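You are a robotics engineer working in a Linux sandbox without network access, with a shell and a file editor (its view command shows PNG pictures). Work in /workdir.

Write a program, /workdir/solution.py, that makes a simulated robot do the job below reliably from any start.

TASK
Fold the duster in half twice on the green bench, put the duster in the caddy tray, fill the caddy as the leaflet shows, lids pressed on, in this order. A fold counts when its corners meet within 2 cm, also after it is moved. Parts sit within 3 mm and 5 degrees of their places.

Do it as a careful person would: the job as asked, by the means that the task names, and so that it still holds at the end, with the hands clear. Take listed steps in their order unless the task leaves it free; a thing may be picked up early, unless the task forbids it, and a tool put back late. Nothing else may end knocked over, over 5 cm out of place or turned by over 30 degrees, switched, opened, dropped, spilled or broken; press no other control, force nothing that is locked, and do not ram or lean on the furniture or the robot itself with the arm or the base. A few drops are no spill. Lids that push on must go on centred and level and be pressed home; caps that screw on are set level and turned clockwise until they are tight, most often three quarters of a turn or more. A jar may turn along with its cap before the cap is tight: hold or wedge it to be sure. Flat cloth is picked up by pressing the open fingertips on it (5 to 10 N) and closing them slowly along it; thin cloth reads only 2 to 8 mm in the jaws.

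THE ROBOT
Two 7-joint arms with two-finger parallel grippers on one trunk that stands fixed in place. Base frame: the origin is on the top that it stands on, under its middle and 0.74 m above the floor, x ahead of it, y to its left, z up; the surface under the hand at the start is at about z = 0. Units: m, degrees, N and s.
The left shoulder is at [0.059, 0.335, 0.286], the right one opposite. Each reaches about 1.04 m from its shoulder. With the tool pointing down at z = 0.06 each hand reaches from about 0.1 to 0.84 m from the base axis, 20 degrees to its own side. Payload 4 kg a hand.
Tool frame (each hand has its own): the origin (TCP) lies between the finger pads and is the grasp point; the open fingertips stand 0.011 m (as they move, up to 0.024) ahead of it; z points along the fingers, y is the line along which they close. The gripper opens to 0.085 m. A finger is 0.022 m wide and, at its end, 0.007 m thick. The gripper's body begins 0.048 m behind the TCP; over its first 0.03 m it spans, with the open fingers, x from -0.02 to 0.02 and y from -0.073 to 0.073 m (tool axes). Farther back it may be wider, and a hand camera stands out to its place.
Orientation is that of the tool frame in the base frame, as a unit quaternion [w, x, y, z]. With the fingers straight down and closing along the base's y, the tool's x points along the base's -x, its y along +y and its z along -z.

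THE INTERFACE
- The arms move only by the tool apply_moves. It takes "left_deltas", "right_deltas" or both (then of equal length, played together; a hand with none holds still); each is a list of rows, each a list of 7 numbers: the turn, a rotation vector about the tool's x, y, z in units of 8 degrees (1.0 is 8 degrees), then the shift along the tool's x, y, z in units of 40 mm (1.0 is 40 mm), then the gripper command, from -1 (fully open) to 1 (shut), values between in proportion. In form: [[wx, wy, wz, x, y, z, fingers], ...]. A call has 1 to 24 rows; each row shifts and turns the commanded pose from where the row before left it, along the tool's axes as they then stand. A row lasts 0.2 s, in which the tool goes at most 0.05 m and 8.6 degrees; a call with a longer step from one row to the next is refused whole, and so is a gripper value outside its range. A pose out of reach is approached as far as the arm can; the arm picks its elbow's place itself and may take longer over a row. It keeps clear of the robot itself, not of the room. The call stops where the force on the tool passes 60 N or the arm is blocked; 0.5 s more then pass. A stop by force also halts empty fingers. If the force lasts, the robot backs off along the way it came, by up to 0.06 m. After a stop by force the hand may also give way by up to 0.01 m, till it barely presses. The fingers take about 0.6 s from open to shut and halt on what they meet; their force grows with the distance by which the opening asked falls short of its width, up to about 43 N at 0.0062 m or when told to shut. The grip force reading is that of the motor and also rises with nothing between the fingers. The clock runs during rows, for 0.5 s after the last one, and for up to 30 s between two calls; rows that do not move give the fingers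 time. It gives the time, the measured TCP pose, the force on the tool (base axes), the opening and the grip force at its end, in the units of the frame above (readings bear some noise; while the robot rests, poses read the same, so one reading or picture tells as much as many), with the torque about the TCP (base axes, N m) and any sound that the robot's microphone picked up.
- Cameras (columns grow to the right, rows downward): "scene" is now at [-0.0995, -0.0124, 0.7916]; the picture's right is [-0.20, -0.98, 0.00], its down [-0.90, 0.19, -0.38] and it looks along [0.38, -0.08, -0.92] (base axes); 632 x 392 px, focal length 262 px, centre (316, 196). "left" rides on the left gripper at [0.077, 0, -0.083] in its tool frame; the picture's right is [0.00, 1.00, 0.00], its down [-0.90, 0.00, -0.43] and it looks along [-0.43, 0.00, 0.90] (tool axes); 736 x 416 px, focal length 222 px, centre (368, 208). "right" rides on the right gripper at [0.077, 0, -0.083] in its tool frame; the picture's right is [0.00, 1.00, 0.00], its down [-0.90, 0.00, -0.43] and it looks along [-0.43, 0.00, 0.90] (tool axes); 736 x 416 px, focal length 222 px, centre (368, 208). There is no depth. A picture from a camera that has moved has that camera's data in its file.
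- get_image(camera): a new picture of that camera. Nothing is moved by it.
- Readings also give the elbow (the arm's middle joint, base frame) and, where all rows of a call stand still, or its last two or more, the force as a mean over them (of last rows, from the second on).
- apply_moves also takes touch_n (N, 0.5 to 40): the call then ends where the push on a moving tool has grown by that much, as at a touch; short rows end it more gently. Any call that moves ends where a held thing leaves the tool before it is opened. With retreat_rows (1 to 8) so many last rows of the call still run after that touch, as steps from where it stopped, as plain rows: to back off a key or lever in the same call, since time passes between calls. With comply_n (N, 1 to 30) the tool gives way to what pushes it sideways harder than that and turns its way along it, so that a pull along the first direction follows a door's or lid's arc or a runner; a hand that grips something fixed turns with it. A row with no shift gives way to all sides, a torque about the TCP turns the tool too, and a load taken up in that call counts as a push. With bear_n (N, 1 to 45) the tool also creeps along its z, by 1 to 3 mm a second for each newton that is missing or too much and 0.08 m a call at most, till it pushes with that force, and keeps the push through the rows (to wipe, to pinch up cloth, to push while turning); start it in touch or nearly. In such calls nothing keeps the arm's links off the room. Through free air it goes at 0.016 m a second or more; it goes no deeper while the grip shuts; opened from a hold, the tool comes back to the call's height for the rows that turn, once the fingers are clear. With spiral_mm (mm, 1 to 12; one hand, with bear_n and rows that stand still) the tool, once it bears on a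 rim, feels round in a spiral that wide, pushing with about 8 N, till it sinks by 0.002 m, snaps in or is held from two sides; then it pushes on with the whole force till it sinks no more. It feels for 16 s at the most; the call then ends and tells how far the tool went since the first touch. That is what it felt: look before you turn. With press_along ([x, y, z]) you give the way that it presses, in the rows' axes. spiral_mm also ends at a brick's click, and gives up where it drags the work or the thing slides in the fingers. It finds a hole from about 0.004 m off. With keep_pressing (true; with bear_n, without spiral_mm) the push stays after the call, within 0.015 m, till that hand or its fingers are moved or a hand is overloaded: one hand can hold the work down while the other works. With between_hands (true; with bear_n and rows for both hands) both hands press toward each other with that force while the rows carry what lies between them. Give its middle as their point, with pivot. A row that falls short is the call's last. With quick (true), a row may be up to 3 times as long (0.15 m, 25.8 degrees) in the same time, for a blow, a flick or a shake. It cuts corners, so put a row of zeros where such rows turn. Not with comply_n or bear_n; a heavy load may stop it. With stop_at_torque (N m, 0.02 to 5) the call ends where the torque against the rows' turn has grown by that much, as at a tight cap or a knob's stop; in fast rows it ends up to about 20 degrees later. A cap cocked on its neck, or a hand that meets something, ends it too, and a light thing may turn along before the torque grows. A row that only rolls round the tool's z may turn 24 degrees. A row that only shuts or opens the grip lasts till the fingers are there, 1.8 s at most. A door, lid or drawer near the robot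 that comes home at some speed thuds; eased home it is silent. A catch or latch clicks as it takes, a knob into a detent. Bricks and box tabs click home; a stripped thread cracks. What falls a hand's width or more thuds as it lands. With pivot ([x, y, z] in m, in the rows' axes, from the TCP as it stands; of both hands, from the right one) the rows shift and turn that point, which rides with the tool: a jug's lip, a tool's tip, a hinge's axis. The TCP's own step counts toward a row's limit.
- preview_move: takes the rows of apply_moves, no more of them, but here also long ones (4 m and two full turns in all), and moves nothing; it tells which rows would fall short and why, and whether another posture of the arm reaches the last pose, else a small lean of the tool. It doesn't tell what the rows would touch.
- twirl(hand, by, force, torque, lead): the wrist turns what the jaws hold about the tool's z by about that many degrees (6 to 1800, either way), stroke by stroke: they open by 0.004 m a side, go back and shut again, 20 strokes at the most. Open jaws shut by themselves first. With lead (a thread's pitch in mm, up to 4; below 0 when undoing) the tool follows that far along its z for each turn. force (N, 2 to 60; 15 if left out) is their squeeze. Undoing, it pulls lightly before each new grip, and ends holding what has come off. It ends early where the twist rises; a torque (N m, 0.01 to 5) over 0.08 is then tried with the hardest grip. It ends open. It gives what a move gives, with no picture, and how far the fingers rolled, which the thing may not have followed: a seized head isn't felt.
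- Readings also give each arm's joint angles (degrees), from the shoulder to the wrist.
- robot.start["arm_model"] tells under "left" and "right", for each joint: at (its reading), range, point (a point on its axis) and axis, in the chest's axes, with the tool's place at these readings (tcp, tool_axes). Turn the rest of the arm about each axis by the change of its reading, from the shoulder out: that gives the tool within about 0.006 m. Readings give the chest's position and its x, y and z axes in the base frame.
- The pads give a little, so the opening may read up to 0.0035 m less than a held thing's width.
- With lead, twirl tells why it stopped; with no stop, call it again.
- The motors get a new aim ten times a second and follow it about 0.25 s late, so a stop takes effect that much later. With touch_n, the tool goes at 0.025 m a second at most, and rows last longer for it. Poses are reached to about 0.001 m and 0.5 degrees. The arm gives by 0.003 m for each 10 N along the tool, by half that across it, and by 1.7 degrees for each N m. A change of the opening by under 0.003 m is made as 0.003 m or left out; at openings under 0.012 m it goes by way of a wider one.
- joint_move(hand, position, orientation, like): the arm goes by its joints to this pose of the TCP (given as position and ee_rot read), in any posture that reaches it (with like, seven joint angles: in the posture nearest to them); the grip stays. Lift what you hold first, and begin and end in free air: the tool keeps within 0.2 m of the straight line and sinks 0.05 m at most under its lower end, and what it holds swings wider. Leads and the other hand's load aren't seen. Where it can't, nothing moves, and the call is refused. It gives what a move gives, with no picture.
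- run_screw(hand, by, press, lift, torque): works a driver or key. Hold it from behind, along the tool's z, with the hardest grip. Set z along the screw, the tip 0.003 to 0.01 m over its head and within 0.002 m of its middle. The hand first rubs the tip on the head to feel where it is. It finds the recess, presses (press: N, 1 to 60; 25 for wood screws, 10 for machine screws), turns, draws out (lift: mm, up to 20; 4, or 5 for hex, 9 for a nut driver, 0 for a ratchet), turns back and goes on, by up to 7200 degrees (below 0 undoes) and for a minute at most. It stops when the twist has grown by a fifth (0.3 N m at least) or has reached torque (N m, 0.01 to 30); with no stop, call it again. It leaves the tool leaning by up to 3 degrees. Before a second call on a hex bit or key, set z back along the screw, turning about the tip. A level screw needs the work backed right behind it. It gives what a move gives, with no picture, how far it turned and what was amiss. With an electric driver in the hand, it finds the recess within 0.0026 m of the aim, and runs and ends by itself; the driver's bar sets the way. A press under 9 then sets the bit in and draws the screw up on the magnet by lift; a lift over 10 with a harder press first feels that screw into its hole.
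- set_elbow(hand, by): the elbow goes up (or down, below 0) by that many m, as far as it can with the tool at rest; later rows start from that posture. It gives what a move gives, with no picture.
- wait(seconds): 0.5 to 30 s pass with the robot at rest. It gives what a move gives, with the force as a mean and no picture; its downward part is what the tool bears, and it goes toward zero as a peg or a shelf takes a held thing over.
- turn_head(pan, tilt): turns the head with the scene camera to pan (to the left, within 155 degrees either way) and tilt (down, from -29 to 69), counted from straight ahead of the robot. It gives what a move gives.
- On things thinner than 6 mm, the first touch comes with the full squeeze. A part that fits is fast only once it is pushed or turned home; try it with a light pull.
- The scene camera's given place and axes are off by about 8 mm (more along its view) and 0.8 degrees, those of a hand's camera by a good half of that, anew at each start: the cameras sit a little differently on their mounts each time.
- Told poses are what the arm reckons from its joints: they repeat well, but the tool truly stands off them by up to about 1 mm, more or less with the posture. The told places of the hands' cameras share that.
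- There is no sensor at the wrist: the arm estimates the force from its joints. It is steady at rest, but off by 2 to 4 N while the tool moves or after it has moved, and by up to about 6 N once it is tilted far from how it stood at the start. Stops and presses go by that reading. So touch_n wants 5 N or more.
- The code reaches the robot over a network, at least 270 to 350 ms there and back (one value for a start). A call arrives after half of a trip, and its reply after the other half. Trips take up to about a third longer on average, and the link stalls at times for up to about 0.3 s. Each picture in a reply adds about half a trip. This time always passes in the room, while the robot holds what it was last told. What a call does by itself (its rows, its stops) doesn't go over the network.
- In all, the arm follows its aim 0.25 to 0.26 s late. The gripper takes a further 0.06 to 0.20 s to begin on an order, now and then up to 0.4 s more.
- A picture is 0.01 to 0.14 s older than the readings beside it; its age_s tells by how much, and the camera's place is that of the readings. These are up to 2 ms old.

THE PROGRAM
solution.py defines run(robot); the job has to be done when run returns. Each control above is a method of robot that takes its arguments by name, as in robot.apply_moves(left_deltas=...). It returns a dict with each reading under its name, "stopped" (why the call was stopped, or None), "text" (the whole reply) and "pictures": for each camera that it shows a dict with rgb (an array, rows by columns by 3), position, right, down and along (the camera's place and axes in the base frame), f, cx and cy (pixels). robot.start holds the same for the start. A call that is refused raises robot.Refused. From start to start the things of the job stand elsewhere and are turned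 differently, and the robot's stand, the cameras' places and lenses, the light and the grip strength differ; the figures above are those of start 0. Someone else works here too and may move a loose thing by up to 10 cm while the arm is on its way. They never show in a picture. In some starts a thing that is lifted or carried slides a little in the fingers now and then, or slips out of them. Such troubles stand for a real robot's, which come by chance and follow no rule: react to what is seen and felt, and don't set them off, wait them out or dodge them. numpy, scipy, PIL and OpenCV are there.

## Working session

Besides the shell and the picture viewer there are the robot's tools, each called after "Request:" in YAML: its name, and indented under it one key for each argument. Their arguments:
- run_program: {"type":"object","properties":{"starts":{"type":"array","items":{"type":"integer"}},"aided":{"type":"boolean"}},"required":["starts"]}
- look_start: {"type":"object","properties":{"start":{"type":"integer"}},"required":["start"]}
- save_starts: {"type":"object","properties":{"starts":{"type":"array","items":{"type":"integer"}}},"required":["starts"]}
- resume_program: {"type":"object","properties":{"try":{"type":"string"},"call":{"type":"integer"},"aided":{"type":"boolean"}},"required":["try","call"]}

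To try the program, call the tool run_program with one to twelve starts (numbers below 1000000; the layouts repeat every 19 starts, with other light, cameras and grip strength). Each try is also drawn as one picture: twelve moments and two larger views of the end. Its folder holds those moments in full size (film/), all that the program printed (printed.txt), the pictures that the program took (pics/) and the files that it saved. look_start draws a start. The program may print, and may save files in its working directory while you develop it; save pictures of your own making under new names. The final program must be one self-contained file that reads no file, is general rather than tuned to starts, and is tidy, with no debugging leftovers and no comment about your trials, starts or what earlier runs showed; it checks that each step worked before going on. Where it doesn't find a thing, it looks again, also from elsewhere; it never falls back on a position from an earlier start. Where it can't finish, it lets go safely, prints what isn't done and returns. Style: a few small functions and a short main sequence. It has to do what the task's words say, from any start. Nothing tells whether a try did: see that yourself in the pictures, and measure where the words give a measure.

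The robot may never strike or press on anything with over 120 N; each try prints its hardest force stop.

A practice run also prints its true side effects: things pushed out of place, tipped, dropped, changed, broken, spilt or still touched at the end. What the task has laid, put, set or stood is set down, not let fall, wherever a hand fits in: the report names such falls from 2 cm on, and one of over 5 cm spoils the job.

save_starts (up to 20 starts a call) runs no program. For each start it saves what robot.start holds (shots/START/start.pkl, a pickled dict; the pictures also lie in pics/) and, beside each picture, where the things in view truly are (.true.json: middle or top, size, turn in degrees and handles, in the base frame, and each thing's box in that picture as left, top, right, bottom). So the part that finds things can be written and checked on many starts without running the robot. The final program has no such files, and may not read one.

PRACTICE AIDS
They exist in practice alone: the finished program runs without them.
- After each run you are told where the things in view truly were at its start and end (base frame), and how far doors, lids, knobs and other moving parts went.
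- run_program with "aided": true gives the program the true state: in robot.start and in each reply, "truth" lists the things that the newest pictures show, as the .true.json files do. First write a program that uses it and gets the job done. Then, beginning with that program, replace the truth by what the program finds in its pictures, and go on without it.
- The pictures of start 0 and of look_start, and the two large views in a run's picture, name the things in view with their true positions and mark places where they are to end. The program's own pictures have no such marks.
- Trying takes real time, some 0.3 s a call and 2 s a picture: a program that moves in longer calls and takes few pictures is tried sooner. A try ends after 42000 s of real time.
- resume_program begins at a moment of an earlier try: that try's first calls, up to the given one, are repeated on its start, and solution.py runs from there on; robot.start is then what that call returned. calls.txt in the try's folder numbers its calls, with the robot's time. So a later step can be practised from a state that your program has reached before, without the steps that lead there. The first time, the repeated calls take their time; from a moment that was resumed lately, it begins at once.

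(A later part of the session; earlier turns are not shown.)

```bash
cd /workdir/dev && nproc && cat > t_flat.py <<'E'
from useq import *
for run in sys.argv[1:]:
    R=Run(run); out=[]
    for n,V,P in list(overviews(R,22)):
        if V.area>.95: out.append(f'{n}:hem{V.hem_depth*1000:.0f},a{V.area:.3f},fl{V.flaws},q{V.skew*1000:.0f},sl{max([V.slack(c) for c in V.corners]+[0])*1000:.0f}')
    print(run,*out)
E
time (ls ../runs | grep -E '^(130|122)_' | timeout 120 xargs -P 4 -n 3 python3 t_flat.py) 2>&1 | sort
```

```text
2
122_start525 450:hem5,a0.992,fl2,q7,sl2 464:hem5,a1.004,fl2,q3,sl0 484:hem4,a0.970,fl1,q13,sl86 499:hem4,a1.014,fl2,q0,sl2 503:hem4,a1.017,fl0,q0,sl2
122_start526 128:hem4,a0.971,fl1,q20,sl29 148:hem4,a1.006,fl0,q1,sl3
122_start527 97:hem4,a0.983,fl1,q21,sl24 118:hem4,a1.006,fl0,q3,sl1
122_start528 103:hem4,a0.972,fl2,q17,sl18 124:hem4,a1.008,fl0,q2,sl0
122_start529 244:hem5,a1.000,fl1,q14,sl16 263:hem4,a1.013,fl0,q2,sl2
122_start530 123:hem4,a0.950,fl2,q15,sl0 139:hem4,a1.001,fl0,q4,sl4
122_start531 117:hem5,a0.972,fl1,q17,sl67 133:hem4,a0.997,fl1,q10,sl12 152:hem4,a1.010,fl0,q3,sl1
122_start532 77:hem4,a0.982,fl1,q15,sl21 98:hem4,a1.002,fl0,q3,sl4
122_start533 723:hem5,a0.989,fl2,q1,sl1 727:hem5,a0.990,fl0,q2,sl5
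122_start534 79:hem4,a0.978,fl1,q18,sl27 101:hem4,a1.001,fl0,q4,sl6
122_start535 98:hem4,a0.970,fl1,q22,sl31 114:hem5,a0.996,fl1,q9,sl14 135:hem4,a1.007,fl0,q3,sl1
122_start536 131:hem4,a0.997,fl2,q6,sl4 148:hem4,a0.996,fl2,q2,sl0 153:hem4,a0.999,fl2,q1,sl2 190:hem4,a1.006,fl0,q3,sl4
130_start537 81:hem4,a0.955,fl2,q2,sl14 100:hem4,a0.968,fl2,q14,sl5 137:hem5,a0.994,fl1,q6,sl25 158:hem5,a0.996,fl0,q2,sl30
130_start538 98:hem4,a0.987,fl1,q22,sl20 120:hem4,a1.001,fl1,q6,sl3 139:hem4,a1.006,fl0,q4,sl1
130_start539 92:hem4,a0.983,fl1,q19,sl22 114:hem4,a1.008,fl0,q4,sl1
130_start540 78:hem4,a0.980,fl1,q19,sl22 99:hem4,a1.000,fl0,q5,sl5
130_start541 94:hem4,a0.974,fl2,q2,sl5 110:hem4,a0.997,fl2,q4,sl2 148:hem5,a0.997,fl0,q2,sl20
130_start542 77:hem4,a0.984,fl1,q12,sl20 98:hem4,a1.003,fl0,q4,sl6
130_start543 112:hem4,a0.968,fl2,q10,sl2 133:hem4,a0.984,fl2,q9,sl4 171:hem5,a0.983,fl1,q11,sl34 191:hem5,a1.001,fl0,q1,sl15
130_start544 484:hem4,a0.990,fl0,q5,sl21
130_start545 78:hem4,a0.974,fl2,q15,sl14 94:hem4,a0.999,fl1,q8,sl8 115:hem4,a1.008,fl0,q4,sl1
130_start546 84:hem4,a0.984,fl1,q19,sl22 105:hem4,a1.002,fl0,q2,sl6
130_start547 98:hem4,a0.997,fl1,q7,sl12 118:hem4,a1.004,fl0,q3,sl3
130_start548 351:hem10,a0.993,fl0,q2,sl30
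real	1m10.978s
user	2m14.947s
sys	0m4.760s
```

View /workdir/v/a.png

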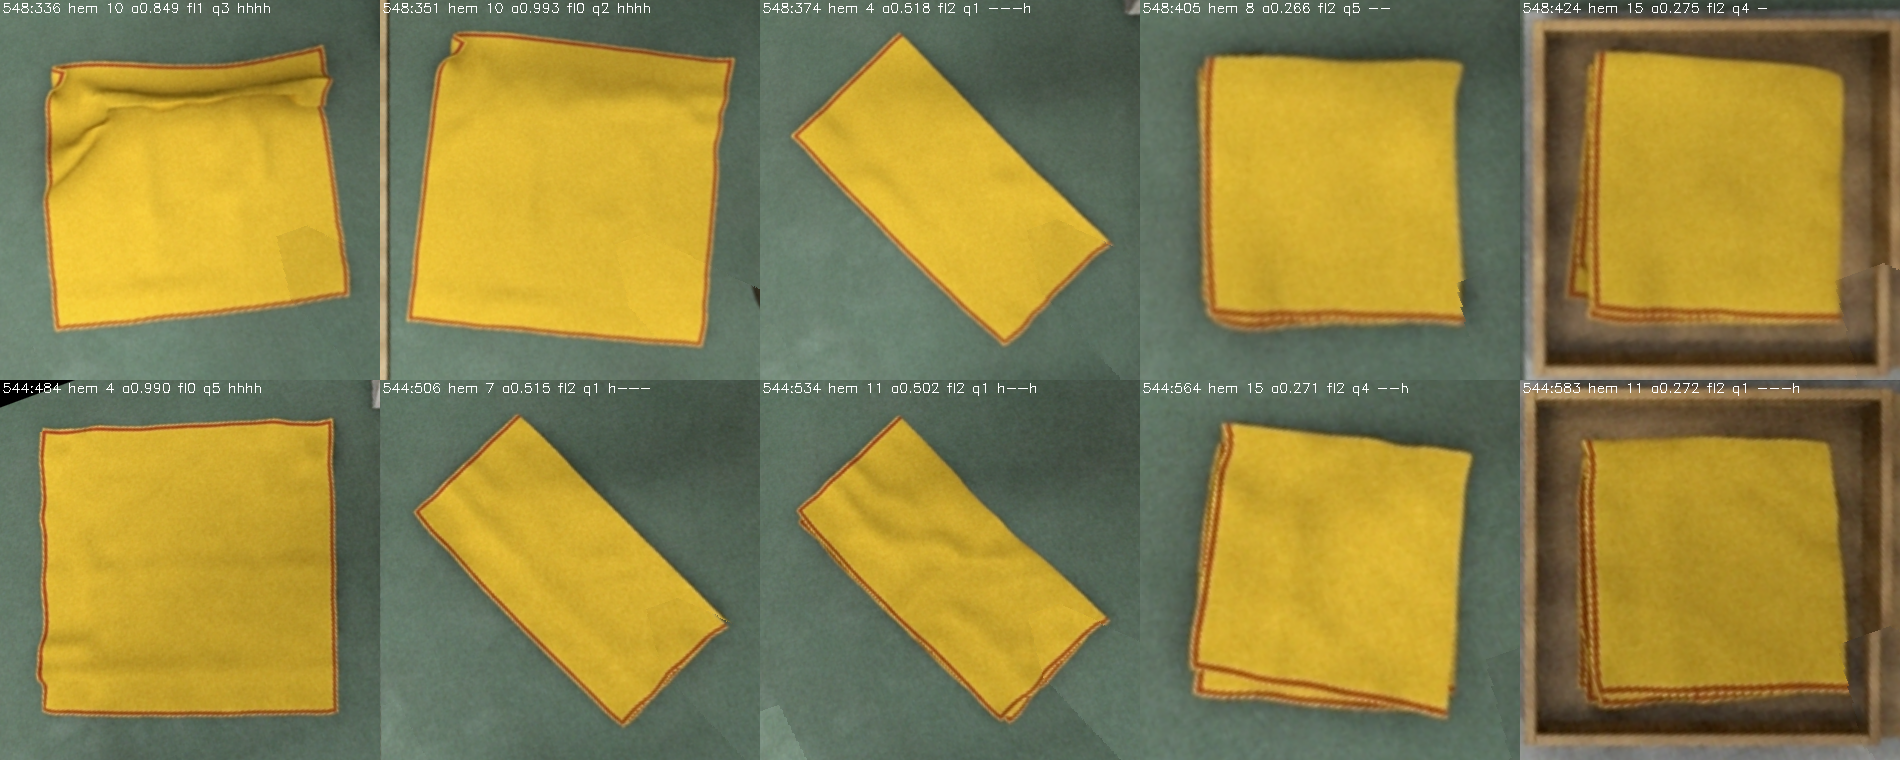

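```bash
cd /workdir && cp -r src dev/src_130 && python3 - <<'E'
p='src/80_cloth_see.py'; s=open(p).read()
a='''        """2 if a corner is missing, 1 if the duster is only creased or pulled out of square, 0 if it lies quite flat."""
        return 2 if sum(corner.hemmed for corner in self.corners) < 4 else int(self.area < 0.988 or self.skew > 0.005)
'''
b='''        """2 if a corner is missing or turned over, 1 if the duster is only creased or out of square, 0 if it lies quite flat."""
        if sum(corner.hemmed for corner in self.corners) < 4 or self.hem_depth > 0.008:
            return 2
        return int(self.area < 0.988 or self.skew > 0.005)
'''
assert a in s; open(p,'w').write(s.replace(a,b))
E
python3 dev/tidy.py && python3 dev/unused.py; python3 -m py_compile solution.py; diff solution.py dev/fallback_130.py; cp solution.py dev/cand_131.py
```

```text
2177 lines
unused []
attrs unused set()
undefined set()
longest 147 lines 2176
1497,1500c1497,1498
<         """2 if a corner is missing or turned over, 1 if the duster is only creased or out of square, 0 if it lies quite flat."""
<         if sum(corner.hemmed for corner in self.corners) < 4 or self.hem_depth > 0.008:
<             return 2
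<         return int(self.area < 0.988 or self.skew > 0.005)
---
>         """2 if a corner is missing, 1 if the duster is only creased or pulled out of square, 0 if it lies quite flat."""
>         return 2 if sum(corner.hemmed for corner in self.corners) < 4 else int(self.area < 0.988 or self.skew > 0.005)
```

Request:
run_program:
  starts: [549,550,551,552,553,554,555,556,557,558,559,560]

```text
start 549: the program ran to its end; ended at 1103 s after 497 calls; force stops 0; side effects: none; picture: runs/131_start549/film.png
truly, at the start (base frame, m): duster middle [0.287, 0.331, 0.019], its own corners [[0.209, 0.269, 0.007], [0.201, 0.356, 0.014], [0.368, 0.34, 0.001], [0.315, 0.235, 0.001]], 22% lying open; green bench top [0.325, -0.135, 0.0], turned 90.0 degrees; caddy tray top [0.365, -0.078, 0.018], turned 90.0 degrees; small oil bottle middle [0.415, -0.406, 0.053], turned -74.0 degrees; small cleaner bottle middle [0.536, -0.395, 0.015], turned -93.0 degrees; small cream bottle middle [0.281, -0.487, 0.015], turned -6.0 degrees; polish tin middle [0.149, 0.041, 0.022], turned -87.0 degrees; polish tin middle [0.157, -0.11, 0.026], turned 176.0 degrees; shine brush middle [0.206, -0.333, 0.028], turned 171.0 degrees; polish knob middle [0.235, -0.421, 0.035], turned -57.0 degrees; polish lid middle [0.2, -0.267, 0.017], turned 90.0 degrees; polish lid middle [0.2, -0.181, 0.017], turned 90.0 degrees; caddy leaflet middle [0.612, -0.114, 0.133], turned -85.0 degrees; care caddy middle [0.365, -0.157, 0.026], turned -90.0 degrees; caddy board middle [0.315, -0.205, 0.006], turned -90.0 degrees
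truly, at the end (base frame, m): duster middle [0.364, -0.071, 0.021], its own corners [[0.299, 0.004, 0.023], [0.305, 0.007, 0.019], [0.298, 0.005, 0.02], [0.295, 0.003, 0.021]], 27% lying open; green bench top [0.325, -0.135, 0.0], turned 90.0 degrees; caddy tray top [0.365, -0.078, 0.018], turned 90.0 degrees; small oil bottle middle [0.436, -0.212, 0.059], turned -86.0 degrees; small cleaner bottle middle [0.436, -0.261, 0.059], turned -40.0 degrees; small cream bottle middle [0.435, -0.307, 0.059], turned -75.0 degrees; polish tin middle [0.369, -0.221, 0.032], turned -88.0 degrees; polish tin middle [0.369, -0.299, 0.032], turned 165.0 degrees; shine brush middle [0.3, -0.235, 0.034], turned -90.0 degrees; polish knob middle [0.299, -0.31, 0.041], turned -72.0 degrees; polish lid middle [0.369, -0.221, 0.042], turned 95.0 degrees; polish lid middle [0.369, -0.299, 0.042], turned 99.0 degrees; caddy board middle [0.315, -0.205, 0.006], turned -90.0 degrees; care caddy middle [0.365, -0.157, 0.026], turned -90.0 degrees; leather coin purse middle [0.355, 0.546, 0.008], turned -4.0 degrees; caddy leaflet middle [0.612, -0.114, 0.133], turned -85.0 degrees
truly, parts that move: brown mailer right inner wall turns from 90 (shut) to 0 (open) degrees: 0 at the start, 0 to 0 on the way, 0 at the end; brown mailer right wall top turns from 90 (shut) to 0 (open) degrees: 0 at the start, 0 to 0 on the way, 0 at the end; brown mailer right lid wing turns from 90 (shut) to 0 (open) degrees: 0 at the start, 0 to 0 on the way, 0 at the end; brown mailer right back ear turns from 90 (shut) to 0 (open) degrees: 0 at the start, 0 to 0 on the way, 0 at the end; brown mailer right outer wall turns from 90 (shut) to 0 (open) degrees: -0 at the start, -0 to -0 on the way, -0 at the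 end
The duster lies folded in the tray and the caddy is filled.

start 550: the program ran to its end; ended at 859 s after 359 calls; force stops 0; side effects: none; picture: runs/131_start550/film.png
truly, at the start (base frame, m): duster middle [0.341, 0.354, 0.02], its own corners [[0.29, 0.325, 0.001], [0.259, 0.388, 0.008], [0.353, 0.327, 0.05], [0.395, 0.26, 0.001]], 20% lying open; green bench top [0.375, -0.135, 0.0], turned 90.0 degrees; caddy tray top [0.415, -0.078, 0.018], turned 90.0 degrees; small oil bottle middle [0.391, -0.481, 0.015], turned 0.0 degrees; small cleaner bottle middle [0.509, -0.429, 0.053], turned -2.0 degrees; small cream bottle middle [0.413, -0.37, 0.053], turned 23.0 degrees; polish tin middle [0.219, -0.016, 0.026], turned 172.0 degrees; polish tin middle [0.211, -0.095, 0.026], turned 57.0 degrees; shine brush middle [0.2, -0.347, 0.027], turned -177.0 degrees; polish knob middle [0.297, -0.395, 0.035], turned -90.0 degrees; polish lid middle [0.25, -0.267, 0.017], turned 90.0 degrees; polish lid middle [0.207, -0.188, 0.017], turned 166.0 degrees; care caddy middle [0.415, -0.157, 0.026], turned -90.0 degrees; caddy board middle [0.365, -0.205, 0.006], turned -90.0 degrees; caddy leaflet middle [0.671, -0.203, 0.133], turned -87.0 degrees
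truly, at the end (base frame, m): duster middle [0.397, -0.064, 0.022], its own corners [[0.333, 0.011, 0.019], [0.324, 0.0, 0.033], [0.324, 0.003, 0.036], [0.331, 0.004, 0.029]], 27% lying open; green bench top [0.375, -0.135, 0.0], turned 90.0 degrees; caddy tray top [0.415, -0.078, 0.018], turned 90.0 degrees; small oil bottle middle [0.486, -0.211, 0.059], turned -57.0 degrees; small cleaner bottle middle [0.486, -0.26, 0.059], turned 56.0 degrees; small cream bottle middle [0.486, -0.307, 0.059], turned 33.0 degrees; polish tin middle [0.419, -0.221, 0.032], turned -179.0 degrees; polish tin middle [0.419, -0.299, 0.032], turned 49.0 degrees; shine brush middle [0.35, -0.236, 0.034], turned -90.0 degrees; polish knob middle [0.35, -0.309, 0.041], turned -85.0 degrees; polish lid middle [0.419, -0.221, 0.042], turned 93.0 degrees; polish lid middle [0.419, -0.299, 0.042], turned 174.0 degrees; caddy board middle [0.365, -0.205, 0.006], turned -90.0 degrees; care caddy middle [0.415, -0.157, 0.026], turned -90.0 degrees; leather coin purse middle [0.405, 0.546, 0.008], turned -4.0 degrees; caddy leaflet middle [0.671, -0.203, 0.133], turned -87.0 degrees
truly, parts that move: brown mailer right inner wall turns from 90 (shut) to 0 (open) degrees: 0 at the start, 0 to 0 on the way, 0 at the end; brown mailer right front ear turns from 90 (shut) to 0 (open) degrees: -0 at the start, -0 to -0 on the way, -0 at the end; brown mailer right wall top turns from 90 (shut) to 0 (open) degrees: 0 at the start, 0 to 0 on the way, 0 at the end
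The duster lies folded in the tray and the caddy is filled.

start 551: the program ran to its end; ended at 1204 s after 478 calls; force stops 0; side effects: none; picture: runs/131_start551/film.png
truly, at the start (base frame, m): duster middle [0.365, 0.42, 0.017], its own corners [[0.29, 0.347, 0.012], [0.268, 0.432, 0.014], [0.429, 0.43, 0.001], [0.409, 0.327, 0.001]], 25% lying open; green bench top [0.375, -0.085, 0.0], turned 90.0 degrees; caddy tray top [0.415, -0.028, 0.018], turned 90.0 degrees; small oil bottle middle [0.147, -0.386, 0.015], turned -90.0 degrees; small cleaner bottle middle [0.269, -0.431, 0.015], turned 180.0 degrees; small cream bottle middle [0.278, -0.203, 0.053], turned 119.0 degrees; polish tin middle [0.195, 0.052, 0.022], turned -177.0 degrees; polish tin middle [0.272, -0.048, 0.026], turned 83.0 degrees; shine brush middle [0.187, -0.301, 0.023], turned 127.0 degrees; polish knob middle [0.357, -0.447, 0.014], turned -37.0 degrees; polish lid middle [0.466, -0.357, 0.017], turned 21.0 degrees; polish lid middle [0.201, -0.122, 0.016], turned -10.0 degrees; care caddy middle [0.415, -0.107, 0.026], turned -90.0 degrees; caddy board middle [0.365, -0.155, 0.006], turned -90.0 degrees; caddy leaflet middle [0.664, -0.065, 0.133], turned -93.0 degrees
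truly, at the end (base frame, m): duster middle [0.416, -0.019, 0.021], its own corners [[0.35, 0.055, 0.024], [0.357, 0.057, 0.019], [0.347, 0.055, 0.02], [0.347, 0.054, 0.023]], 26% lying open; green bench top [0.375, -0.085, 0.0], turned 90.0 degrees; caddy tray top [0.415, -0.028, 0.018], turned 90.0 degrees; small oil bottle middle [0.485, -0.162, 0.059], turned -171.0 degrees; small cleaner bottle middle [0.485, -0.209, 0.059], turned 159.0 degrees; small cream bottle middle [0.485, -0.257, 0.059], turned 155.0 degrees; polish tin middle [0.419, -0.171, 0.032], turned -144.0 degrees; polish tin middle [0.418, -0.25, 0.032], turned 85.0 degrees; shine brush middle [0.349, -0.185, 0.034], turned 90.0 degrees; polish knob middle [0.35, -0.258, 0.041], turned 84.0 degrees; polish lid middle [0.419, -0.171, 0.042], turned 15.0 degrees; polish lid middle [0.418, -0.25, 0.042], turned -9.0 degrees; caddy board middle [0.365, -0.155, 0.006], turned -90.0 degrees; care caddy middle [0.415, -0.107, 0.026], turned -90.0 degrees; leather coin purse middle [0.405, 0.596, 0.008], turned -4.0 degrees; balm tin middle [0.275, 0.596, 0.008], turned -85.0 degrees
truly, parts that move: brown mailer right outer wall turns from 90 (shut) to 0 (open) degrees: -0 at the start, -0 to -0 on the way, -0 at the end; brown mailer right front ear turns from 90 (shut) to 0 (open) degrees: -0 at the start, -0 to -0 on the way, -0 at the end
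The duster lies folded in the tray and the caddy is filled.

start 552: the program ran to its end; ended at 2853 s after 1459 calls; force stops 0; side effects: none; picture: runs/131_start552/film.png
truly, at the start (base frame, m): duster middle [0.392, 0.361, 0.022], its own corners [[0.322, 0.299, 0.005], [0.308, 0.386, 0.001], [0.439, 0.337, 0.025], [0.439, 0.268, 0.001]], 20% lying open; green bench top [0.325, -0.135, 0.0], turned 90.0 degrees; caddy tray top [0.365, -0.078, 0.018], turned 90.0 degrees; small oil bottle middle [0.414, -0.489, 0.015], turned 2.0 degrees; small cleaner bottle middle [0.264, -0.383, 0.053], turned -104.0 degrees; small cream bottle middle [0.31, -0.395, 0.053], turned -90.0 degrees; polish tin middle [0.184, 0.043, 0.021], turned -31.0 degrees; polish tin middle [0.175, -0.051, 0.026], turned -46.0 degrees; shine brush middle [0.185, -0.407, 0.028], turned -102.0 degrees; polish knob middle [0.26, -0.432, 0.035], turned 76.0 degrees; polish lid middle [0.192, -0.315, 0.017], turned -172.0 degrees; polish lid middle [0.178, -0.169, 0.017], turned -65.0 degrees; care caddy middle [0.365, -0.157, 0.026], turned -90.0 degrees; caddy board middle [0.315, -0.205, 0.006], turned -90.0 degrees; caddy leaflet middle [0.593, -0.259, 0.133], turned -90.0 degrees
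truly, at the end (base frame, m): duster middle [0.609, 0.352, 0.012], its own corners [[0.666, 0.445, 0.004], [0.651, 0.202, 0.001], [0.626, 0.292, 0.011], [0.592, 0.508, 0.003]], 33% lying open; green bench top [0.325, -0.135, 0.0], turned 90.0 degrees; caddy tray top [0.365, -0.078, 0.018], turned 90.0 degrees; small oil bottle middle [0.414, -0.489, 0.015], turned 2.0 degrees; small cleaner bottle middle [0.264, -0.383, 0.053], turned -104.0 degrees; small cream bottle middle [0.31, -0.395, 0.053], turned -90.0 degrees; polish tin middle [0.184, 0.043, 0.021], turned -31.0 degrees; polish tin middle [0.175, -0.051, 0.026], turned -47.0 degrees; shine brush middle [0.185, -0.407, 0.028], turned -102.0 degrees; polish knob middle [0.26, -0.432, 0.035], turned 76.0 degrees; polish lid middle [0.192, -0.315, 0.017], turned -173.0 degrees; polish lid middle [0.178, -0.169, 0.017], turned -65.0 degrees; care caddy middle [0.365, -0.157, 0.026], turned -90.0 degrees; caddy board middle [0.315, -0.205, 0.006], turned -90.0 degrees; caddy leaflet middle [0.593, -0.259, 0.133], turned -90.0 degrees
truly, parts that move: brown mailer right outer wall turns from 90 (shut) to 0 (open) degrees: -0 at the start, -0 to -0 on the way, -0 at the end; brown mailer right inner wall turns from 90 (shut) to 0 (open) degrees: 0 at the start, 0 to 0 on the way, 0 at the end; brown mailer right wall top turns from 90 (shut) to 0 (open) degrees: 0 at the start, 0 to 0 on the way, 0 at the end; brown mailer right front ear turns from 90 (shut) to 0 (open) degrees: -0 at the start, -0 to -0 on the way, -0 at the end; brown mailer right lid wing turns from 90 (shut) to 0 (open) degrees: 0 at the start, 0 to 0 on the way, 0 at the end; brown mailer right back ear turns from 90 (shut) to 0 (open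) degrees: 0 at the start, 0 to 0 on the way, 0 at the end
duster: stopped in row 8 (left hand): the held thing left the tool; the commanded pose is now the measured one; trying again
Not done: fold the duster and put it in the tray, fill the caddy (the duster is not folded and in the tray).

start 553: the program ran to its end; ended at 908 s after 410 calls; force stops 0; side effects: none; picture: runs/131_start553/film.png
truly, at the start (base frame, m): duster middle [0.385, 0.302, 0.017], its own corners [[0.294, 0.245, 0.001], [0.292, 0.323, 0.018], [0.478, 0.327, 0.001], [0.451, 0.223, 0.001]], 25% lying open; green bench top [0.375, -0.185, 0.0], turned 90.0 degrees; caddy tray top [0.415, -0.128, 0.018], turned 90.0 degrees; small oil bottle middle [0.335, -0.545, 0.015], turned -1.0 degrees; small cleaner bottle middle [0.305, -0.423, 0.053], turned 77.0 degrees; small cream bottle middle [0.383, -0.432, 0.053], turned -52.0 degrees; polish tin middle [0.213, -0.021, 0.026], turned -176.0 degrees; polish tin middle [0.192, -0.11, 0.021], turned 115.0 degrees; shine brush middle [0.234, -0.507, 0.023], turned 149.0 degrees; polish knob middle [0.413, -0.547, 0.014], turned -157.0 degrees; polish lid middle [0.26, -0.311, 0.017], turned -22.0 degrees; polish lid middle [0.225, -0.192, 0.017], turned -94.0 degrees; care caddy middle [0.415, -0.207, 0.026], turned -90.0 degrees; caddy board middle [0.365, -0.255, 0.006], turned -90.0 degrees; caddy leaflet middle [0.648, -0.245, 0.133], turned -89.0 degrees
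truly, at the end (base frame, m): duster middle [0.409, -0.123, 0.021], its own corners [[0.34, -0.054, 0.024], [0.344, -0.051, 0.019], [0.336, -0.053, 0.02], [0.337, -0.055, 0.022]], 27% lying open; green bench top [0.375, -0.185, 0.0], turned 90.0 degrees; caddy tray top [0.415, -0.128, 0.018], turned 90.0 degrees; small oil bottle middle [0.486, -0.261, 0.059], turned -149.0 degrees; small cleaner bottle middle [0.486, -0.309, 0.059], turned 123.0 degrees; small cream bottle middle [0.485, -0.357, 0.059], turned -40.0 degrees; polish tin middle [0.419, -0.271, 0.032], turned 173.0 degrees; polish tin middle [0.418, -0.348, 0.032], turned 119.0 degrees; shine brush middle [0.349, -0.284, 0.034], turned 90.0 degrees; polish knob middle [0.35, -0.359, 0.041], turned 130.0 degrees; polish lid middle [0.419, -0.271, 0.042], turned -14.0 degrees; polish lid middle [0.418, -0.348, 0.042], turned -84.0 degrees; caddy board middle [0.365, -0.255, 0.006], turned -90.0 degrees; care caddy middle [0.416, -0.207, 0.026], turned -90.0 degrees; leather coin purse middle [0.405, 0.496, 0.008], turned -4.0 degrees; caddy leaflet middle [0.648, -0.245, 0.133], turned -89.0 degrees
truly, parts that move: brown mailer right inner wall turns from 90 (shut) to 0 (open) degrees: 0 at the start, 0 to 0 on the way, 0 at the end; brown mailer right wall top turns from 90 (shut) to 0 (open) degrees: 0 at the start, 0 to 0 on the way, 0 at the end; brown mailer right lid wing turns from 90 (shut) to 0 (open) degrees: 0 at the start, 0 to 0 on the way, 0 at the end
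The duster lies folded in the tray and the caddy is filled.

start 554: the program ran to its end; ended at 920 s after 391 calls; force stops 0; side effects: none; picture: runs/131_start554/film.png
truly, at the start (base frame, m): duster middle [0.337, 0.361, 0.019], its own corners [[0.265, 0.293, 0.001], [0.25, 0.381, 0.011], [0.421, 0.374, 0.001], [0.403, 0.288, 0.001]], 23% lying open; green bench top [0.325, -0.135, 0.0], turned 90.0 degrees; caddy tray top [0.365, -0.078, 0.018], turned 90.0 degrees; small oil bottle middle [0.47, -0.489, 0.015], turned 2.0 degrees; small cleaner bottle middle [0.212, -0.481, 0.015], turned 0.0 degrees; small cream bottle middle [0.443, -0.368, 0.053], turned 72.0 degrees; polish tin middle [0.2, -0.01, 0.026], turned -90.0 degrees; polish tin middle [0.171, -0.096, 0.026], turned 12.0 degrees; shine brush middle [0.178, -0.351, 0.028], turned -77.0 degrees; polish knob middle [0.381, -0.396, 0.035], turned -117.0 degrees; polish lid middle [0.2, -0.267, 0.017], turned 90.0 degrees; polish lid middle [0.166, -0.17, 0.017], turned 173.0 degrees; caddy leaflet middle [0.616, -0.127, 0.133], turned -89.0 degrees; care caddy middle [0.365, -0.157, 0.026], turned -90.0 degrees; caddy board middle [0.315, -0.205, 0.006], turned -90.0 degrees
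truly, at the end (base frame, m): duster middle [0.367, -0.073, 0.021], its own corners [[0.304, 0.002, 0.024], [0.309, 0.006, 0.019], [0.299, 0.004, 0.02], [0.298, 0.0, 0.023]], 27% lying open; green bench top [0.325, -0.135, 0.0], turned 90.0 degrees; caddy tray top [0.365, -0.078, 0.018], turned 90.0 degrees; small oil bottle middle [0.434, -0.212, 0.059], turned 9.0 degrees; small cleaner bottle middle [0.434, -0.26, 0.059], turned 43.0 degrees; small cream bottle middle [0.435, -0.308, 0.059], turned 82.0 degrees; polish tin middle [0.368, -0.221, 0.032], turned -68.0 degrees; polish tin middle [0.368, -0.298, 0.032], turned 23.0 degrees; shine brush middle [0.299, -0.235, 0.034], turned -90.0 degrees; polish knob middle [0.299, -0.309, 0.041], turned -118.0 degrees; polish lid middle [0.368, -0.221, 0.042], turned 106.0 degrees; polish lid middle [0.368, -0.298, 0.042], turned -173.0 degrees; caddy board middle [0.315, -0.205, 0.006], turned -90.0 degrees; care caddy middle [0.365, -0.157, 0.026], turned -90.0 degrees; leather coin purse middle [0.355, 0.546, 0.008], turned -4.0 degrees; caddy leaflet middle [0.616, -0.127, 0.133], turned -89.0 degrees
truly, parts that move: brown mailer right inner wall turns from 90 (shut) to 0 (open) degrees: 0 at the start, 0 to 0 on the way, 0 at the end; brown mailer right wall top turns from 90 (shut) to 0 (open) degrees: 0 at the start, 0 to 0 on the way, 0 at the end; brown mailer right outer wall turns from 90 (shut) to 0 (open) degrees: -0 at the start, -0 to -0 on the way, -0 at the end; brown mailer right lid wing turns from 90 (shut) to 0 (open) degrees: 0 at the start, 0 to 0 on the way, 0 at the end; brown mailer right front ear turns from 90 (shut) to 0 (open) degrees: -0 at the start, -0 to -0 on the way, -0 at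 the end
The duster lies folded in the tray and the caddy is filled.

start 555: the program ran to its end; ended at 952 s after 421 calls; force stops 0; side effects: none; picture: runs/131_start555/film.png
truly, at the start (base frame, m): duster middle [0.388, 0.344, 0.018], its own corners [[0.303, 0.277, 0.014], [0.295, 0.354, 0.008], [0.446, 0.356, 0.001], [0.433, 0.251, 0.001]], 21% lying open; green bench top [0.375, -0.135, 0.0], turned 90.0 degrees; caddy tray top [0.415, -0.078, 0.018], turned 90.0 degrees; small oil bottle middle [0.364, -0.49, 0.015], turned 2.0 degrees; small cleaner bottle middle [0.482, -0.374, 0.053], turned 83.0 degrees; small cream bottle middle [0.434, -0.481, 0.015], turned -1.0 degrees; polish tin middle [0.222, 0.009, 0.026], turned -70.0 degrees; polish tin middle [0.329, -0.39, 0.026], turned -174.0 degrees; shine brush middle [0.206, -0.412, 0.028], turned 162.0 degrees; polish knob middle [0.495, -0.502, 0.014], turned 0.0 degrees; polish lid middle [0.21, -0.311, 0.017], turned 163.0 degrees; polish lid middle [0.25, -0.181, 0.017], turned 90.0 degrees; caddy leaflet middle [0.661, -0.147, 0.133], turned -88.0 degrees; care caddy middle [0.415, -0.157, 0.026], turned -90.0 degrees; caddy board middle [0.365, -0.205, 0.006], turned -90.0 degrees
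truly, at the end (base frame, m): duster middle [0.414, -0.072, 0.022], its own corners [[0.345, 0.0, 0.024], [0.355, 0.006, 0.019], [0.343, -0.007, 0.02], [0.341, -0.003, 0.022]], 27% lying open; green bench top [0.375, -0.135, 0.0], turned 90.0 degrees; caddy tray top [0.415, -0.078, 0.018], turned 90.0 degrees; small oil bottle middle [0.485, -0.212, 0.059], turned -44.0 degrees; small cleaner bottle middle [0.485, -0.26, 0.059], turned 69.0 degrees; small cream bottle middle [0.485, -0.308, 0.059], turned 81.0 degrees; polish tin middle [0.419, -0.221, 0.032], turned -60.0 degrees; polish tin middle [0.419, -0.299, 0.032], turned -176.0 degrees; shine brush middle [0.348, -0.233, 0.034], turned 90.0 degrees; polish knob middle [0.35, -0.31, 0.041], turned 56.0 degrees; polish lid middle [0.419, -0.221, 0.042], turned 176.0 degrees; polish lid middle [0.419, -0.299, 0.042], turned 88.0 degrees; caddy board middle [0.365, -0.205, 0.006], turned -90.0 degrees; care caddy middle [0.415, -0.157, 0.026], turned -90.0 degrees; leather coin purse middle [0.405, 0.546, 0.008], turned -4.0 degrees; balm tin middle [0.275, 0.546, 0.008], turned -85.0 degrees
truly, parts that move: brown mailer right outer wall turns from 90 (shut) to 0 (open) degrees: -0 at the start, -0 to -0 on the way, -0 at the end; brown mailer right front ear turns from 90 (shut) to 0 (open) degrees: -0 at the start, -0 to -0 on the way, -0 at the end; brown mailer right inner wall turns from 90 (shut) to 0 (open) degrees: 0 at the start, 0 to 0 on the way, 0 at the end; brown mailer right wall top turns from 90 (shut) to 0 (open) degrees: 0 at the start, 0 to 0 on the way, 0 at the end
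The duster lies folded in the tray and the caddy is filled.

start 556: the program ran to its end; ended at 1015 s after 445 calls; force stops 0; side effects: none; picture: runs/131_start556/film.png
truly, at the start (base frame, m): duster middle [0.403, 0.285, 0.016], its own corners [[0.307, 0.26, 0.001], [0.335, 0.347, 0.01], [0.473, 0.258, 0.001], [0.415, 0.185, 0.001]], 25% lying open; green bench top [0.375, -0.185, 0.0], turned 90.0 degrees; caddy tray top [0.415, -0.128, 0.018], turned 90.0 degrees; small oil bottle middle [0.269, -0.388, 0.053], turned 101.0 degrees; small cleaner bottle middle [0.571, -0.509, 0.015], turned -112.0 degrees; small cream bottle middle [0.47, -0.549, 0.015], turned -179.0 degrees; polish tin middle [0.208, -0.05, 0.026], turned -23.0 degrees; polish tin middle [0.192, -0.128, 0.021], turned -96.0 degrees; shine brush middle [0.194, -0.45, 0.025], turned 162.0 degrees; polish knob middle [0.315, -0.553, 0.014], turned -170.0 degrees; polish lid middle [0.228, -0.31, 0.017], turned 36.0 degrees; polish lid middle [0.25, -0.231, 0.017], turned 90.0 degrees; care caddy middle [0.415, -0.207, 0.026], turned -90.0 degrees; caddy board middle [0.365, -0.255, 0.006], turned -90.0 degrees
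truly, at the end (base frame, m): duster middle [0.413, -0.119, 0.021], its own corners [[0.347, -0.045, 0.023], [0.352, -0.044, 0.019], [0.343, -0.045, 0.019], [0.344, -0.047, 0.022]], 27% lying open; green bench top [0.375, -0.185, 0.0], turned 90.0 degrees; caddy tray top [0.415, -0.128, 0.018], turned 90.0 degrees; small oil bottle middle [0.486, -0.262, 0.059], turned 108.0 degrees; small cleaner bottle middle [0.486, -0.31, 0.059], turned -105.0 degrees; small cream bottle middle [0.485, -0.358, 0.059], turned 165.0 degrees; polish tin middle [0.418, -0.271, 0.032], turned -31.0 degrees; polish tin middle [0.418, -0.349, 0.032], turned -95.0 degrees; shine brush middle [0.35, -0.285, 0.034], turned 90.0 degrees; polish knob middle [0.349, -0.359, 0.041], turned 105.0 degrees; polish lid middle [0.418, -0.271, 0.042], turned 44.0 degrees; polish lid middle [0.418, -0.349, 0.042], turned 91.0 degrees; caddy board middle [0.365, -0.255, 0.006], turned -90.0 degrees; care caddy middle [0.415, -0.207, 0.026], turned -90.0 degrees; leather coin purse middle [0.405, 0.496, 0.008], turned -4.0 degrees; caddy leaflet middle [0.666, -0.244, 0.133], turned -91.0 degrees
truly, parts that move: brown mailer right inner wall turns from 90 (shut) to 0 (open) degrees: 0 at the start, 0 to 0 on the way, 0 at the end; brown mailer right wall top turns from 90 (shut) to 0 (open) degrees: 0 at the start, 0 to 0 on the way, 0 at the end; brown mailer right lid wing turns from 90 (shut) to 0 (open) degrees: 0 at the start, 0 to 0 on the way, 0 at the end
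The duster lies folded in the tray and the caddy is filled.

start 557: the program ran to its end; ended at 1045 s after 431 calls; force stops 0; side effects: none; picture: runs/131_start557/film.png
truly, at the start (base frame, m): duster middle [0.351, 0.312, 0.018], its own corners [[0.27, 0.253, 0.003], [0.262, 0.338, 0.017], [0.457, 0.339, 0.001], [0.426, 0.237, 0.001]], 25% lying open; green bench top [0.375, -0.185, 0.0], turned 90.0 degrees; caddy tray top [0.415, -0.128, 0.018], turned 90.0 degrees; small oil bottle middle [0.218, -0.531, 0.015], turned 0.0 degrees; small cleaner bottle middle [0.213, -0.439, 0.053], turned -131.0 degrees; small cream bottle middle [0.378, -0.417, 0.053], turned -77.0 degrees; polish tin middle [0.216, -0.031, 0.026], turned -171.0 degrees; polish tin middle [0.275, -0.105, 0.026], turned -167.0 degrees; shine brush middle [0.443, -0.52, 0.014], turned 6.0 degrees; polish knob middle [0.312, -0.48, 0.035], turned 154.0 degrees; polish lid middle [0.24, -0.338, 0.017], turned 67.0 degrees; polish lid middle [0.2, -0.24, 0.015], turned 103.0 degrees; caddy leaflet middle [0.652, -0.183, 0.133], turned -89.0 degrees; care caddy middle [0.415, -0.207, 0.026], turned -90.0 degrees
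truly, at the end (base frame, m): duster middle [0.418, -0.117, 0.021], its own corners [[0.351, -0.045, 0.024], [0.36, -0.037, 0.019], [0.347, -0.044, 0.02], [0.346, -0.046, 0.021]], 27% lying open; green bench top [0.375, -0.185, 0.0], turned 90.0 degrees; caddy tray top [0.417, -0.124, 0.018], turned 90.0 degrees; small oil bottle middle [0.487, -0.258, 0.059], turned -45.0 degrees; small cleaner bottle middle [0.487, -0.306, 0.059], turned -153.0 degrees; small cream bottle middle [0.488, -0.354, 0.059], turned -78.0 degrees; polish tin middle [0.421, -0.268, 0.032], turned -178.0 degrees; polish tin middle [0.421, -0.345, 0.032], turned -161.0 degrees; shine brush middle [0.352, -0.28, 0.034], turned 91.0 degrees; polish knob middle [0.352, -0.355, 0.041], turned 171.0 degrees; polish lid middle [0.421, -0.268, 0.042], turned 72.0 degrees; polish lid middle [0.421, -0.345, 0.042], turned 104.0 degrees; caddy board middle [0.365, -0.255, 0.006], turned -90.0 degrees; care caddy middle [0.417, -0.203, 0.026], turned -90.0 degrees; leather coin purse middle [0.405, 0.496, 0.008], turned -4.0 degrees; balm tin middle [0.275, 0.496, 0.008], turned -85.0 degrees
truly, parts that move: brown mailer right inner wall turns from 90 (shut) to 0 (open) degrees: 0 at the start, 0 to 0 on the way, 0 at the end; brown mailer right wall top turns from 90 (shut) to 0 (open) degrees: 0 at the start, 0 to 0 on the way, 0 at the end; brown mailer right lid wing turns from 90 (shut) to 0 (open) degrees: 0 at the start, 0 to 0 on the way, 0 at the end; brown mailer right front ear turns from 90 (shut) to 0 (open) degrees: -0 at the start, -0 to -0 on the way, -0 at the end
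cleaner bottle: the cleaner bottle does not sit in its place; trying again
The duster lies folded in the tray and the caddy is filled.

start 558: the program ran to its end; ended at 935 s after 405 calls; force stops 0; side effects: none; picture: runs/131_start558/film.png
truly, at the start (base frame, m): duster middle [0.412, 0.358, 0.016], its own corners [[0.336, 0.304, 0.001], [0.322, 0.392, 0.011], [0.485, 0.348, 0.001], [0.445, 0.264, 0.001]], 25% lying open; green bench top [0.375, -0.085, 0.0], turned 90.0 degrees; caddy tray top [0.415, -0.028, 0.018], turned 90.0 degrees; small oil bottle middle [0.386, -0.407, 0.041], turned -50.0 degrees; small cleaner bottle middle [0.522, -0.345, 0.053], turned -94.0 degrees; small cream bottle middle [0.328, -0.431, 0.015], turned 0.0 degrees; polish tin middle [0.231, 0.093, 0.021], turned -31.0 degrees; polish tin middle [0.213, -0.015, 0.026], turned -40.0 degrees; shine brush middle [0.209, -0.311, 0.028], turned 47.0 degrees; polish knob middle [0.218, -0.386, 0.035], turned -31.0 degrees; polish lid middle [0.25, -0.217, 0.017], turned 90.0 degrees; polish lid middle [0.25, -0.131, 0.017], turned 90.0 degrees; care caddy middle [0.415, -0.107, 0.026], turned -90.0 degrees; caddy leaflet middle [0.648, -0.082, 0.133], turned -92.0 degrees; caddy board middle [0.365, -0.155, 0.006], turned -90.0 degrees
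truly, at the end (base frame, m): duster middle [0.408, -0.021, 0.022], its own corners [[0.339, 0.048, 0.024], [0.346, 0.055, 0.019], [0.333, 0.05, 0.02], [0.334, 0.046, 0.022]], 26% lying open; green bench top [0.375, -0.085, 0.0], turned 90.0 degrees; caddy tray top [0.415, -0.028, 0.018], turned 90.0 degrees; small oil bottle middle [0.486, -0.161, 0.059], turned -50.0 degrees; small cleaner bottle middle [0.486, -0.21, 0.059], turned -86.0 degrees; small cream bottle middle [0.486, -0.257, 0.059], turned -27.0 degrees; polish tin middle [0.417, -0.17, 0.032], turned -34.0 degrees; polish tin middle [0.418, -0.249, 0.032], turned -37.0 degrees; shine brush middle [0.35, -0.184, 0.034], turned 90.0 degrees; polish knob middle [0.351, -0.259, 0.041], turned -23.0 degrees; polish lid middle [0.417, -0.17, 0.042], turned 80.0 degrees; polish lid middle [0.418, -0.249, 0.042], turned 100.0 degrees; caddy board middle [0.365, -0.155, 0.006], turned -90.0 degrees; care caddy middle [0.416, -0.107, 0.026], turned -90.0 degrees; leather coin purse middle [0.405, 0.596, 0.008], turned -4.0 degrees; caddy leaflet middle [0.648, -0.082, 0.133], turned -92.0 degrees
truly, parts that move: brown mailer right inner wall turns from 90 (shut) to 0 (open) degrees: 0 at the start, 0 to 0 on the way, 0 at the end; brown mailer right wall top turns from 90 (shut) to 0 (open) degrees: 0 at the start, 0 to 0 on the way, 0 at the end; brown mailer right outer wall turns from 90 (shut) to 0 (open) degrees: -0 at the start, -0 to -0 on the way, -0 at the end; brown mailer right lid wing turns from 90 (shut) to 0 (open) degrees: 0 at the start, 0 to 0 on the way, 0 at the end; brown mailer right front ear turns from 90 (shut) to 0 (open) degrees: -0 at the start, -0 to -0 on the way, -0 at the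 end
black tin: the black tin is not where it should be; trying again
The duster lies folded in the tray and the caddy is filled.

start 559: the program ran to its end; ended at 875 s after 393 calls; force stops 0; side effects: none; picture: runs/131_start559/film.png
truly, at the start (base frame, m): duster middle [0.329, 0.331, 0.017], its own corners [[0.239, 0.271, 0.006], [0.24, 0.351, 0.009], [0.41, 0.35, 0.001], [0.349, 0.234, 0.001]], 25% lying open; green bench top [0.375, -0.185, 0.0], turned 90.0 degrees; caddy tray top [0.415, -0.128, 0.018], turned 90.0 degrees; small oil bottle middle [0.452, -0.418, 0.053], turned -179.0 degrees; small cleaner bottle middle [0.504, -0.44, 0.053], turned -78.0 degrees; small cream bottle middle [0.315, -0.532, 0.015], turned -176.0 degrees; polish tin middle [0.256, -0.041, 0.026], turned -117.0 degrees; polish tin middle [0.25, -0.145, 0.026], turned -90.0 degrees; shine brush middle [0.165, -0.433, 0.014], turned 77.0 degrees; polish knob middle [0.373, -0.43, 0.035], turned 89.0 degrees; polish lid middle [0.221, -0.317, 0.017], turned -162.0 degrees; polish lid middle [0.214, -0.237, 0.017], turned 175.0 degrees; caddy board middle [0.365, -0.255, 0.006], turned -90.0 degrees; care caddy middle [0.415, -0.207, 0.026], turned -90.0 degrees; caddy leaflet middle [0.675, -0.188, 0.133], turned -90.0 degrees
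truly, at the end (base frame, m): duster middle [0.413, -0.121, 0.021], its own corners [[0.348, -0.047, 0.024], [0.353, -0.045, 0.019], [0.344, -0.046, 0.019], [0.344, -0.048, 0.021]], 26% lying open; green bench top [0.375, -0.185, 0.0], turned 90.0 degrees; caddy tray top [0.415, -0.128, 0.018], turned 90.0 degrees; small oil bottle middle [0.485, -0.262, 0.059], turned 179.0 degrees; small cleaner bottle middle [0.486, -0.309, 0.059], turned -65.0 degrees; small cream bottle middle [0.485, -0.357, 0.059], turned 177.0 degrees; polish tin middle [0.419, -0.27, 0.032], turned -82.0 degrees; polish tin middle [0.419, -0.348, 0.032], turned -110.0 degrees; shine brush middle [0.35, -0.286, 0.034], turned 90.0 degrees; polish knob middle [0.35, -0.358, 0.041], turned 86.0 degrees; polish lid middle [0.419, -0.27, 0.042], turned -149.0 degrees; polish lid middle [0.419, -0.348, 0.042], turned -177.0 degrees; caddy board middle [0.365, -0.255, 0.006], turned -90.0 degrees; care caddy middle [0.415, -0.207, 0.026], turned -90.0 degrees; leather coin purse middle [0.405, 0.496, 0.008], turned -4.0 degrees; balm tin middle [0.275, 0.496, 0.008], turned -85.0 degrees
truly, parts that move: brown mailer right inner wall turns from 90 (shut) to 0 (open) degrees: 0 at the start, 0 to 0 on the way, 0 at the end; brown mailer right wall top turns from 90 (shut) to 0 (open) degrees: 0 at the start, 0 to 0 on the way, 0 at the end; brown mailer right front ear turns from 90 (shut) to 0 (open) degrees: -0 at the start, -0 to -0 on the way, -0 at the end
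The duster lies folded in the tray and the caddy is filled.

start 560: the program ran to its end; ended at 976 s after 433 calls; force stops 0; side effects: none; picture: runs/131_start560/film.png
truly, at the start (base frame, m): duster middle [0.386, 0.368, 0.02], its own corners [[0.314, 0.285, 0.023], [0.292, 0.362, 0.003], [0.452, 0.376, 0.001], [0.446, 0.29, 0.001]], 22% lying open; green bench top [0.325, -0.135, 0.0], turned 90.0 degrees; caddy tray top [0.365, -0.078, 0.018], turned 90.0 degrees; small oil bottle middle [0.375, -0.395, 0.053], turned -90.0 degrees; small cleaner bottle middle [0.304, -0.398, 0.053], turned 67.0 degrees; small cream bottle middle [0.252, -0.502, 0.015], turned 0.0 degrees; polish tin middle [0.163, 0.011, 0.026], turned -155.0 degrees; polish tin middle [0.192, -0.105, 0.026], turned 150.0 degrees; shine brush middle [0.139, -0.432, 0.024], turned -153.0 degrees; polish knob middle [0.451, -0.387, 0.035], turned 124.0 degrees; polish lid middle [0.2, -0.267, 0.017], turned 90.0 degrees; polish lid middle [0.2, -0.181, 0.017], turned 90.0 degrees; caddy leaflet middle [0.613, -0.191, 0.133], turned -88.0 degrees; care caddy middle [0.365, -0.157, 0.026], turned -90.0 degrees
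truly, at the end (base frame, m): duster middle [0.365, -0.073, 0.021], its own corners [[0.298, 0.0, 0.024], [0.304, 0.003, 0.019], [0.294, -0.002, 0.021], [0.293, -0.001, 0.023]], 26% lying open; green bench top [0.325, -0.135, 0.0], turned 90.0 degrees; caddy tray top [0.365, -0.078, 0.018], turned 90.0 degrees; small oil bottle middle [0.436, -0.211, 0.059], turned -101.0 degrees; small cleaner bottle middle [0.435, -0.26, 0.059], turned 75.0 degrees; small cream bottle middle [0.436, -0.308, 0.059], turned -21.0 degrees; polish tin middle [0.368, -0.222, 0.032], turned -152.0 degrees; polish tin middle [0.368, -0.299, 0.032], turned 148.0 degrees; shine brush middle [0.299, -0.235, 0.034], turned -90.0 degrees; polish knob middle [0.3, -0.31, 0.041], turned 150.0 degrees; polish lid middle [0.368, -0.222, 0.042], turned 98.0 degrees; polish lid middle [0.368, -0.299, 0.042], turned 99.0 degrees; caddy board middle [0.315, -0.205, 0.006], turned -90.0 degrees; care caddy middle [0.365, -0.157, 0.026], turned -90.0 degrees; leather coin purse middle [0.355, 0.546, 0.008], turned -4.0 degrees; caddy leaflet middle [0.613, -0.191, 0.133], turned -88.0 degrees
truly, parts that move: brown mailer right inner wall turns from 90 (shut) to 0 (open) degrees: 0 at the start, 0 to 0 on the way, 0 at the end; brown mailer right lid wing turns from 90 (shut) to 0 (open) degrees: 0 at the start, 0 to 0 on the way, 0 at the end; brown mailer right wall top turns from 90 (shut) to 0 (open) degrees: 0 at the start, 0 to 0 on the way, 0 at the end; brown mailer right outer wall turns from 90 (shut) to 0 (open) degrees: -0 at the start, -0 to -0 on the way, -0 at the end; brown mailer right front ear turns from 90 (shut) to 0 (open) degrees: -0 at the start, -0 to -0 on the way, -0 at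 the end
knob: the knob is not where it should be; trying again
The duster lies folded in the tray and the caddy is filled.
```

```bash
cd /workdir && cmp solution.py dev/cand_131.py && echo "solution.py is the tested build" && cp solution.py dev/fallback_131.py; grep -nE "\bopen\(|truth|vnote|cnote|\blog\(|pickle|imwrite" solution.py | head; python3 - <<'E'
import numpy as np, itertools
# start: (duster corners, caddy middle, oil, cleaner, cream, tin, tin, brush, knob) in mm, from the run's report
D={549:([[299,4,23],[305,7,19],[298,5,20],[295,3,21]],[365,-157],[[436,-212],[436,-261],[435,-307],[369,-221],[369,-299],[300,-235],[299,-310]]),
550:([[333,11,19],[324,0,33],[324,3,36],[331,4,29]],[415,-157],[[486,-211],[486,-260],[486,-307],[419,-221],[419,-299],[350,-236],[350,-309]]),
551:([[350,55,24],[357,57,19],[347,55,20],[347,54,23]],[415,-107],[[485,-162],[485,-209],[485,-257],[419,-171],[418,-250],[349,-185],[350,-258]]),
553:([[340,-54,24],[344,-51,19],[336,-53,20],[337,-55,22]],[416,-207],[[486,-261],[486,-309],[485,-357],[419,-271],[418,-348],[349,-284],[350,-359]]),
554:([[304,2,24],[309,6,19],[299,4,20],[298,0,23]],[365,-157],[[434,-212],[434,-260],[435,-308],[368,-221],[368,-298],[299,-235],[299,-309]]),
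555:([[345,0,24],[355,6,19],[343,-7,20],[341,-3,22]],[415,-157],[[485,-212],[485,-260],[485,-308],[419,-221],[419,-299],[348,-233],[350,-310]]),
556:([[347,-45,23],[352,-44,19],[343,-45,19],[344,-47,22]],[415,-207],[[486,-262],[486,-310],[485,-358],[418,-271],[418,-349],[350,-285],[349,-359]]),
557:([[351,-45,24],[360,-37,19],[347,-44,20],[346,-46,21]],[417,-203],[[487,-258],[487,-306],[488,-354],[421,-268],[421,-345],[352,-280],[352,-355]]),
558:([[339,48,24],[346,55,19],[333,50,20],[334,46,22]],[416,-107],[[486,-161],[486,-210],[486,-257],[417,-170],[418,-249],[350,-184],[351,-259]]),
559:([[348,-47,24],[353,-45,19],[344,-46,19],[344,-48,21]],[415,-207],[[485,-262],[486,-309],[485,-357],[419,-270],[419,-348],[350,-286],[350,-358]]),
560:([[298,0,24],[304,3,19],[294,-2,21],[293,-1,23]],[365,-157],[[436,-211],[435,-260],[436,-308],[368,-222],[368,-299],[299,-235],[300,-310]])}
rel={s:np.array(p)-c for s,(_,c,p) in D.items()}; med=np.median(list(rel.values()),axis=0)
for s,(k,_,_) in D.items():
    print(s,'corner gap %.1f'%max(np.linalg.norm(np.subtract(a,b)) for a,b in itertools.combinations(k,2)),' worst part off the median seat %.1f'%np.linalg.norm(rel[s]-med,axis=1).max())
E
cd dev && cat > t_b131.py <<'E'
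from useq import *
for run in sys.argv[1:]:
    R=Run(run); T=[]
    for n,V,P in list(overviews(R,8))[-2:]:
        im=top(V,P,.11,250); cv2.putText(im,f'{run[-3:]}:{n} hem {V.hem_depth*1000:.0f}',(2,12),0,.45,(255,255,255),1); T.append(im)
    cv2.imwrite(f'/workdir/v/b131_{run[-3:]}.png',np.vstack(([T[0]*0]+T)[-2:]))
E
ls ../runs | grep '^131_' | grep -v 552 | timeout 50 xargs -P 2 -n 6 python3 t_b131.py; python3 -c "
import cv2,glob,numpy as np
T=[cv2.imread(f) for f in sorted(glob.glob('/workdir/v/b131_*.png'))]; print(len(T)); T+=[T[0]*0]*(-len(T)%6)
cv2.imwrite('/workdir/v/last.png',np.vstack([np.hstack(T[i:i+6]) for i in range(0,len(T),6)]))"
```

```text
solution.py is the tested build
548:        tones = np.log(cv2.GaussianBlur(self.rgb, (0, 0), 0.7) + 0.04) @ np.float32([[1 / 3, 1, 0], [1 / 3, -1, 1], [1 / 3, 0, -1]])
549 corner gap 11.0  worst part off the median seat 1.4
550 corner gap 20.8  worst part off the median seat 1.4
551 corner gap 11.2  worst part off the median seat 1.0
553 corner gap 8.6  worst part off the median seat 1.4
554 corner gap 13.2  worst part off the median seat 1.0
555 corner gap 17.7  worst part off the median seat 2.2
556 corner gap 9.1  worst part off the median seat 1.0
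557 corner gap 16.8  worst part off the median seat 1.4
558 corner gap 15.3  worst part off the median seat 3.2
559 corner gap 9.7  worst part off the median seat 1.4
560 corner gap 12.4  worst part off the median seat 1.4
11
```

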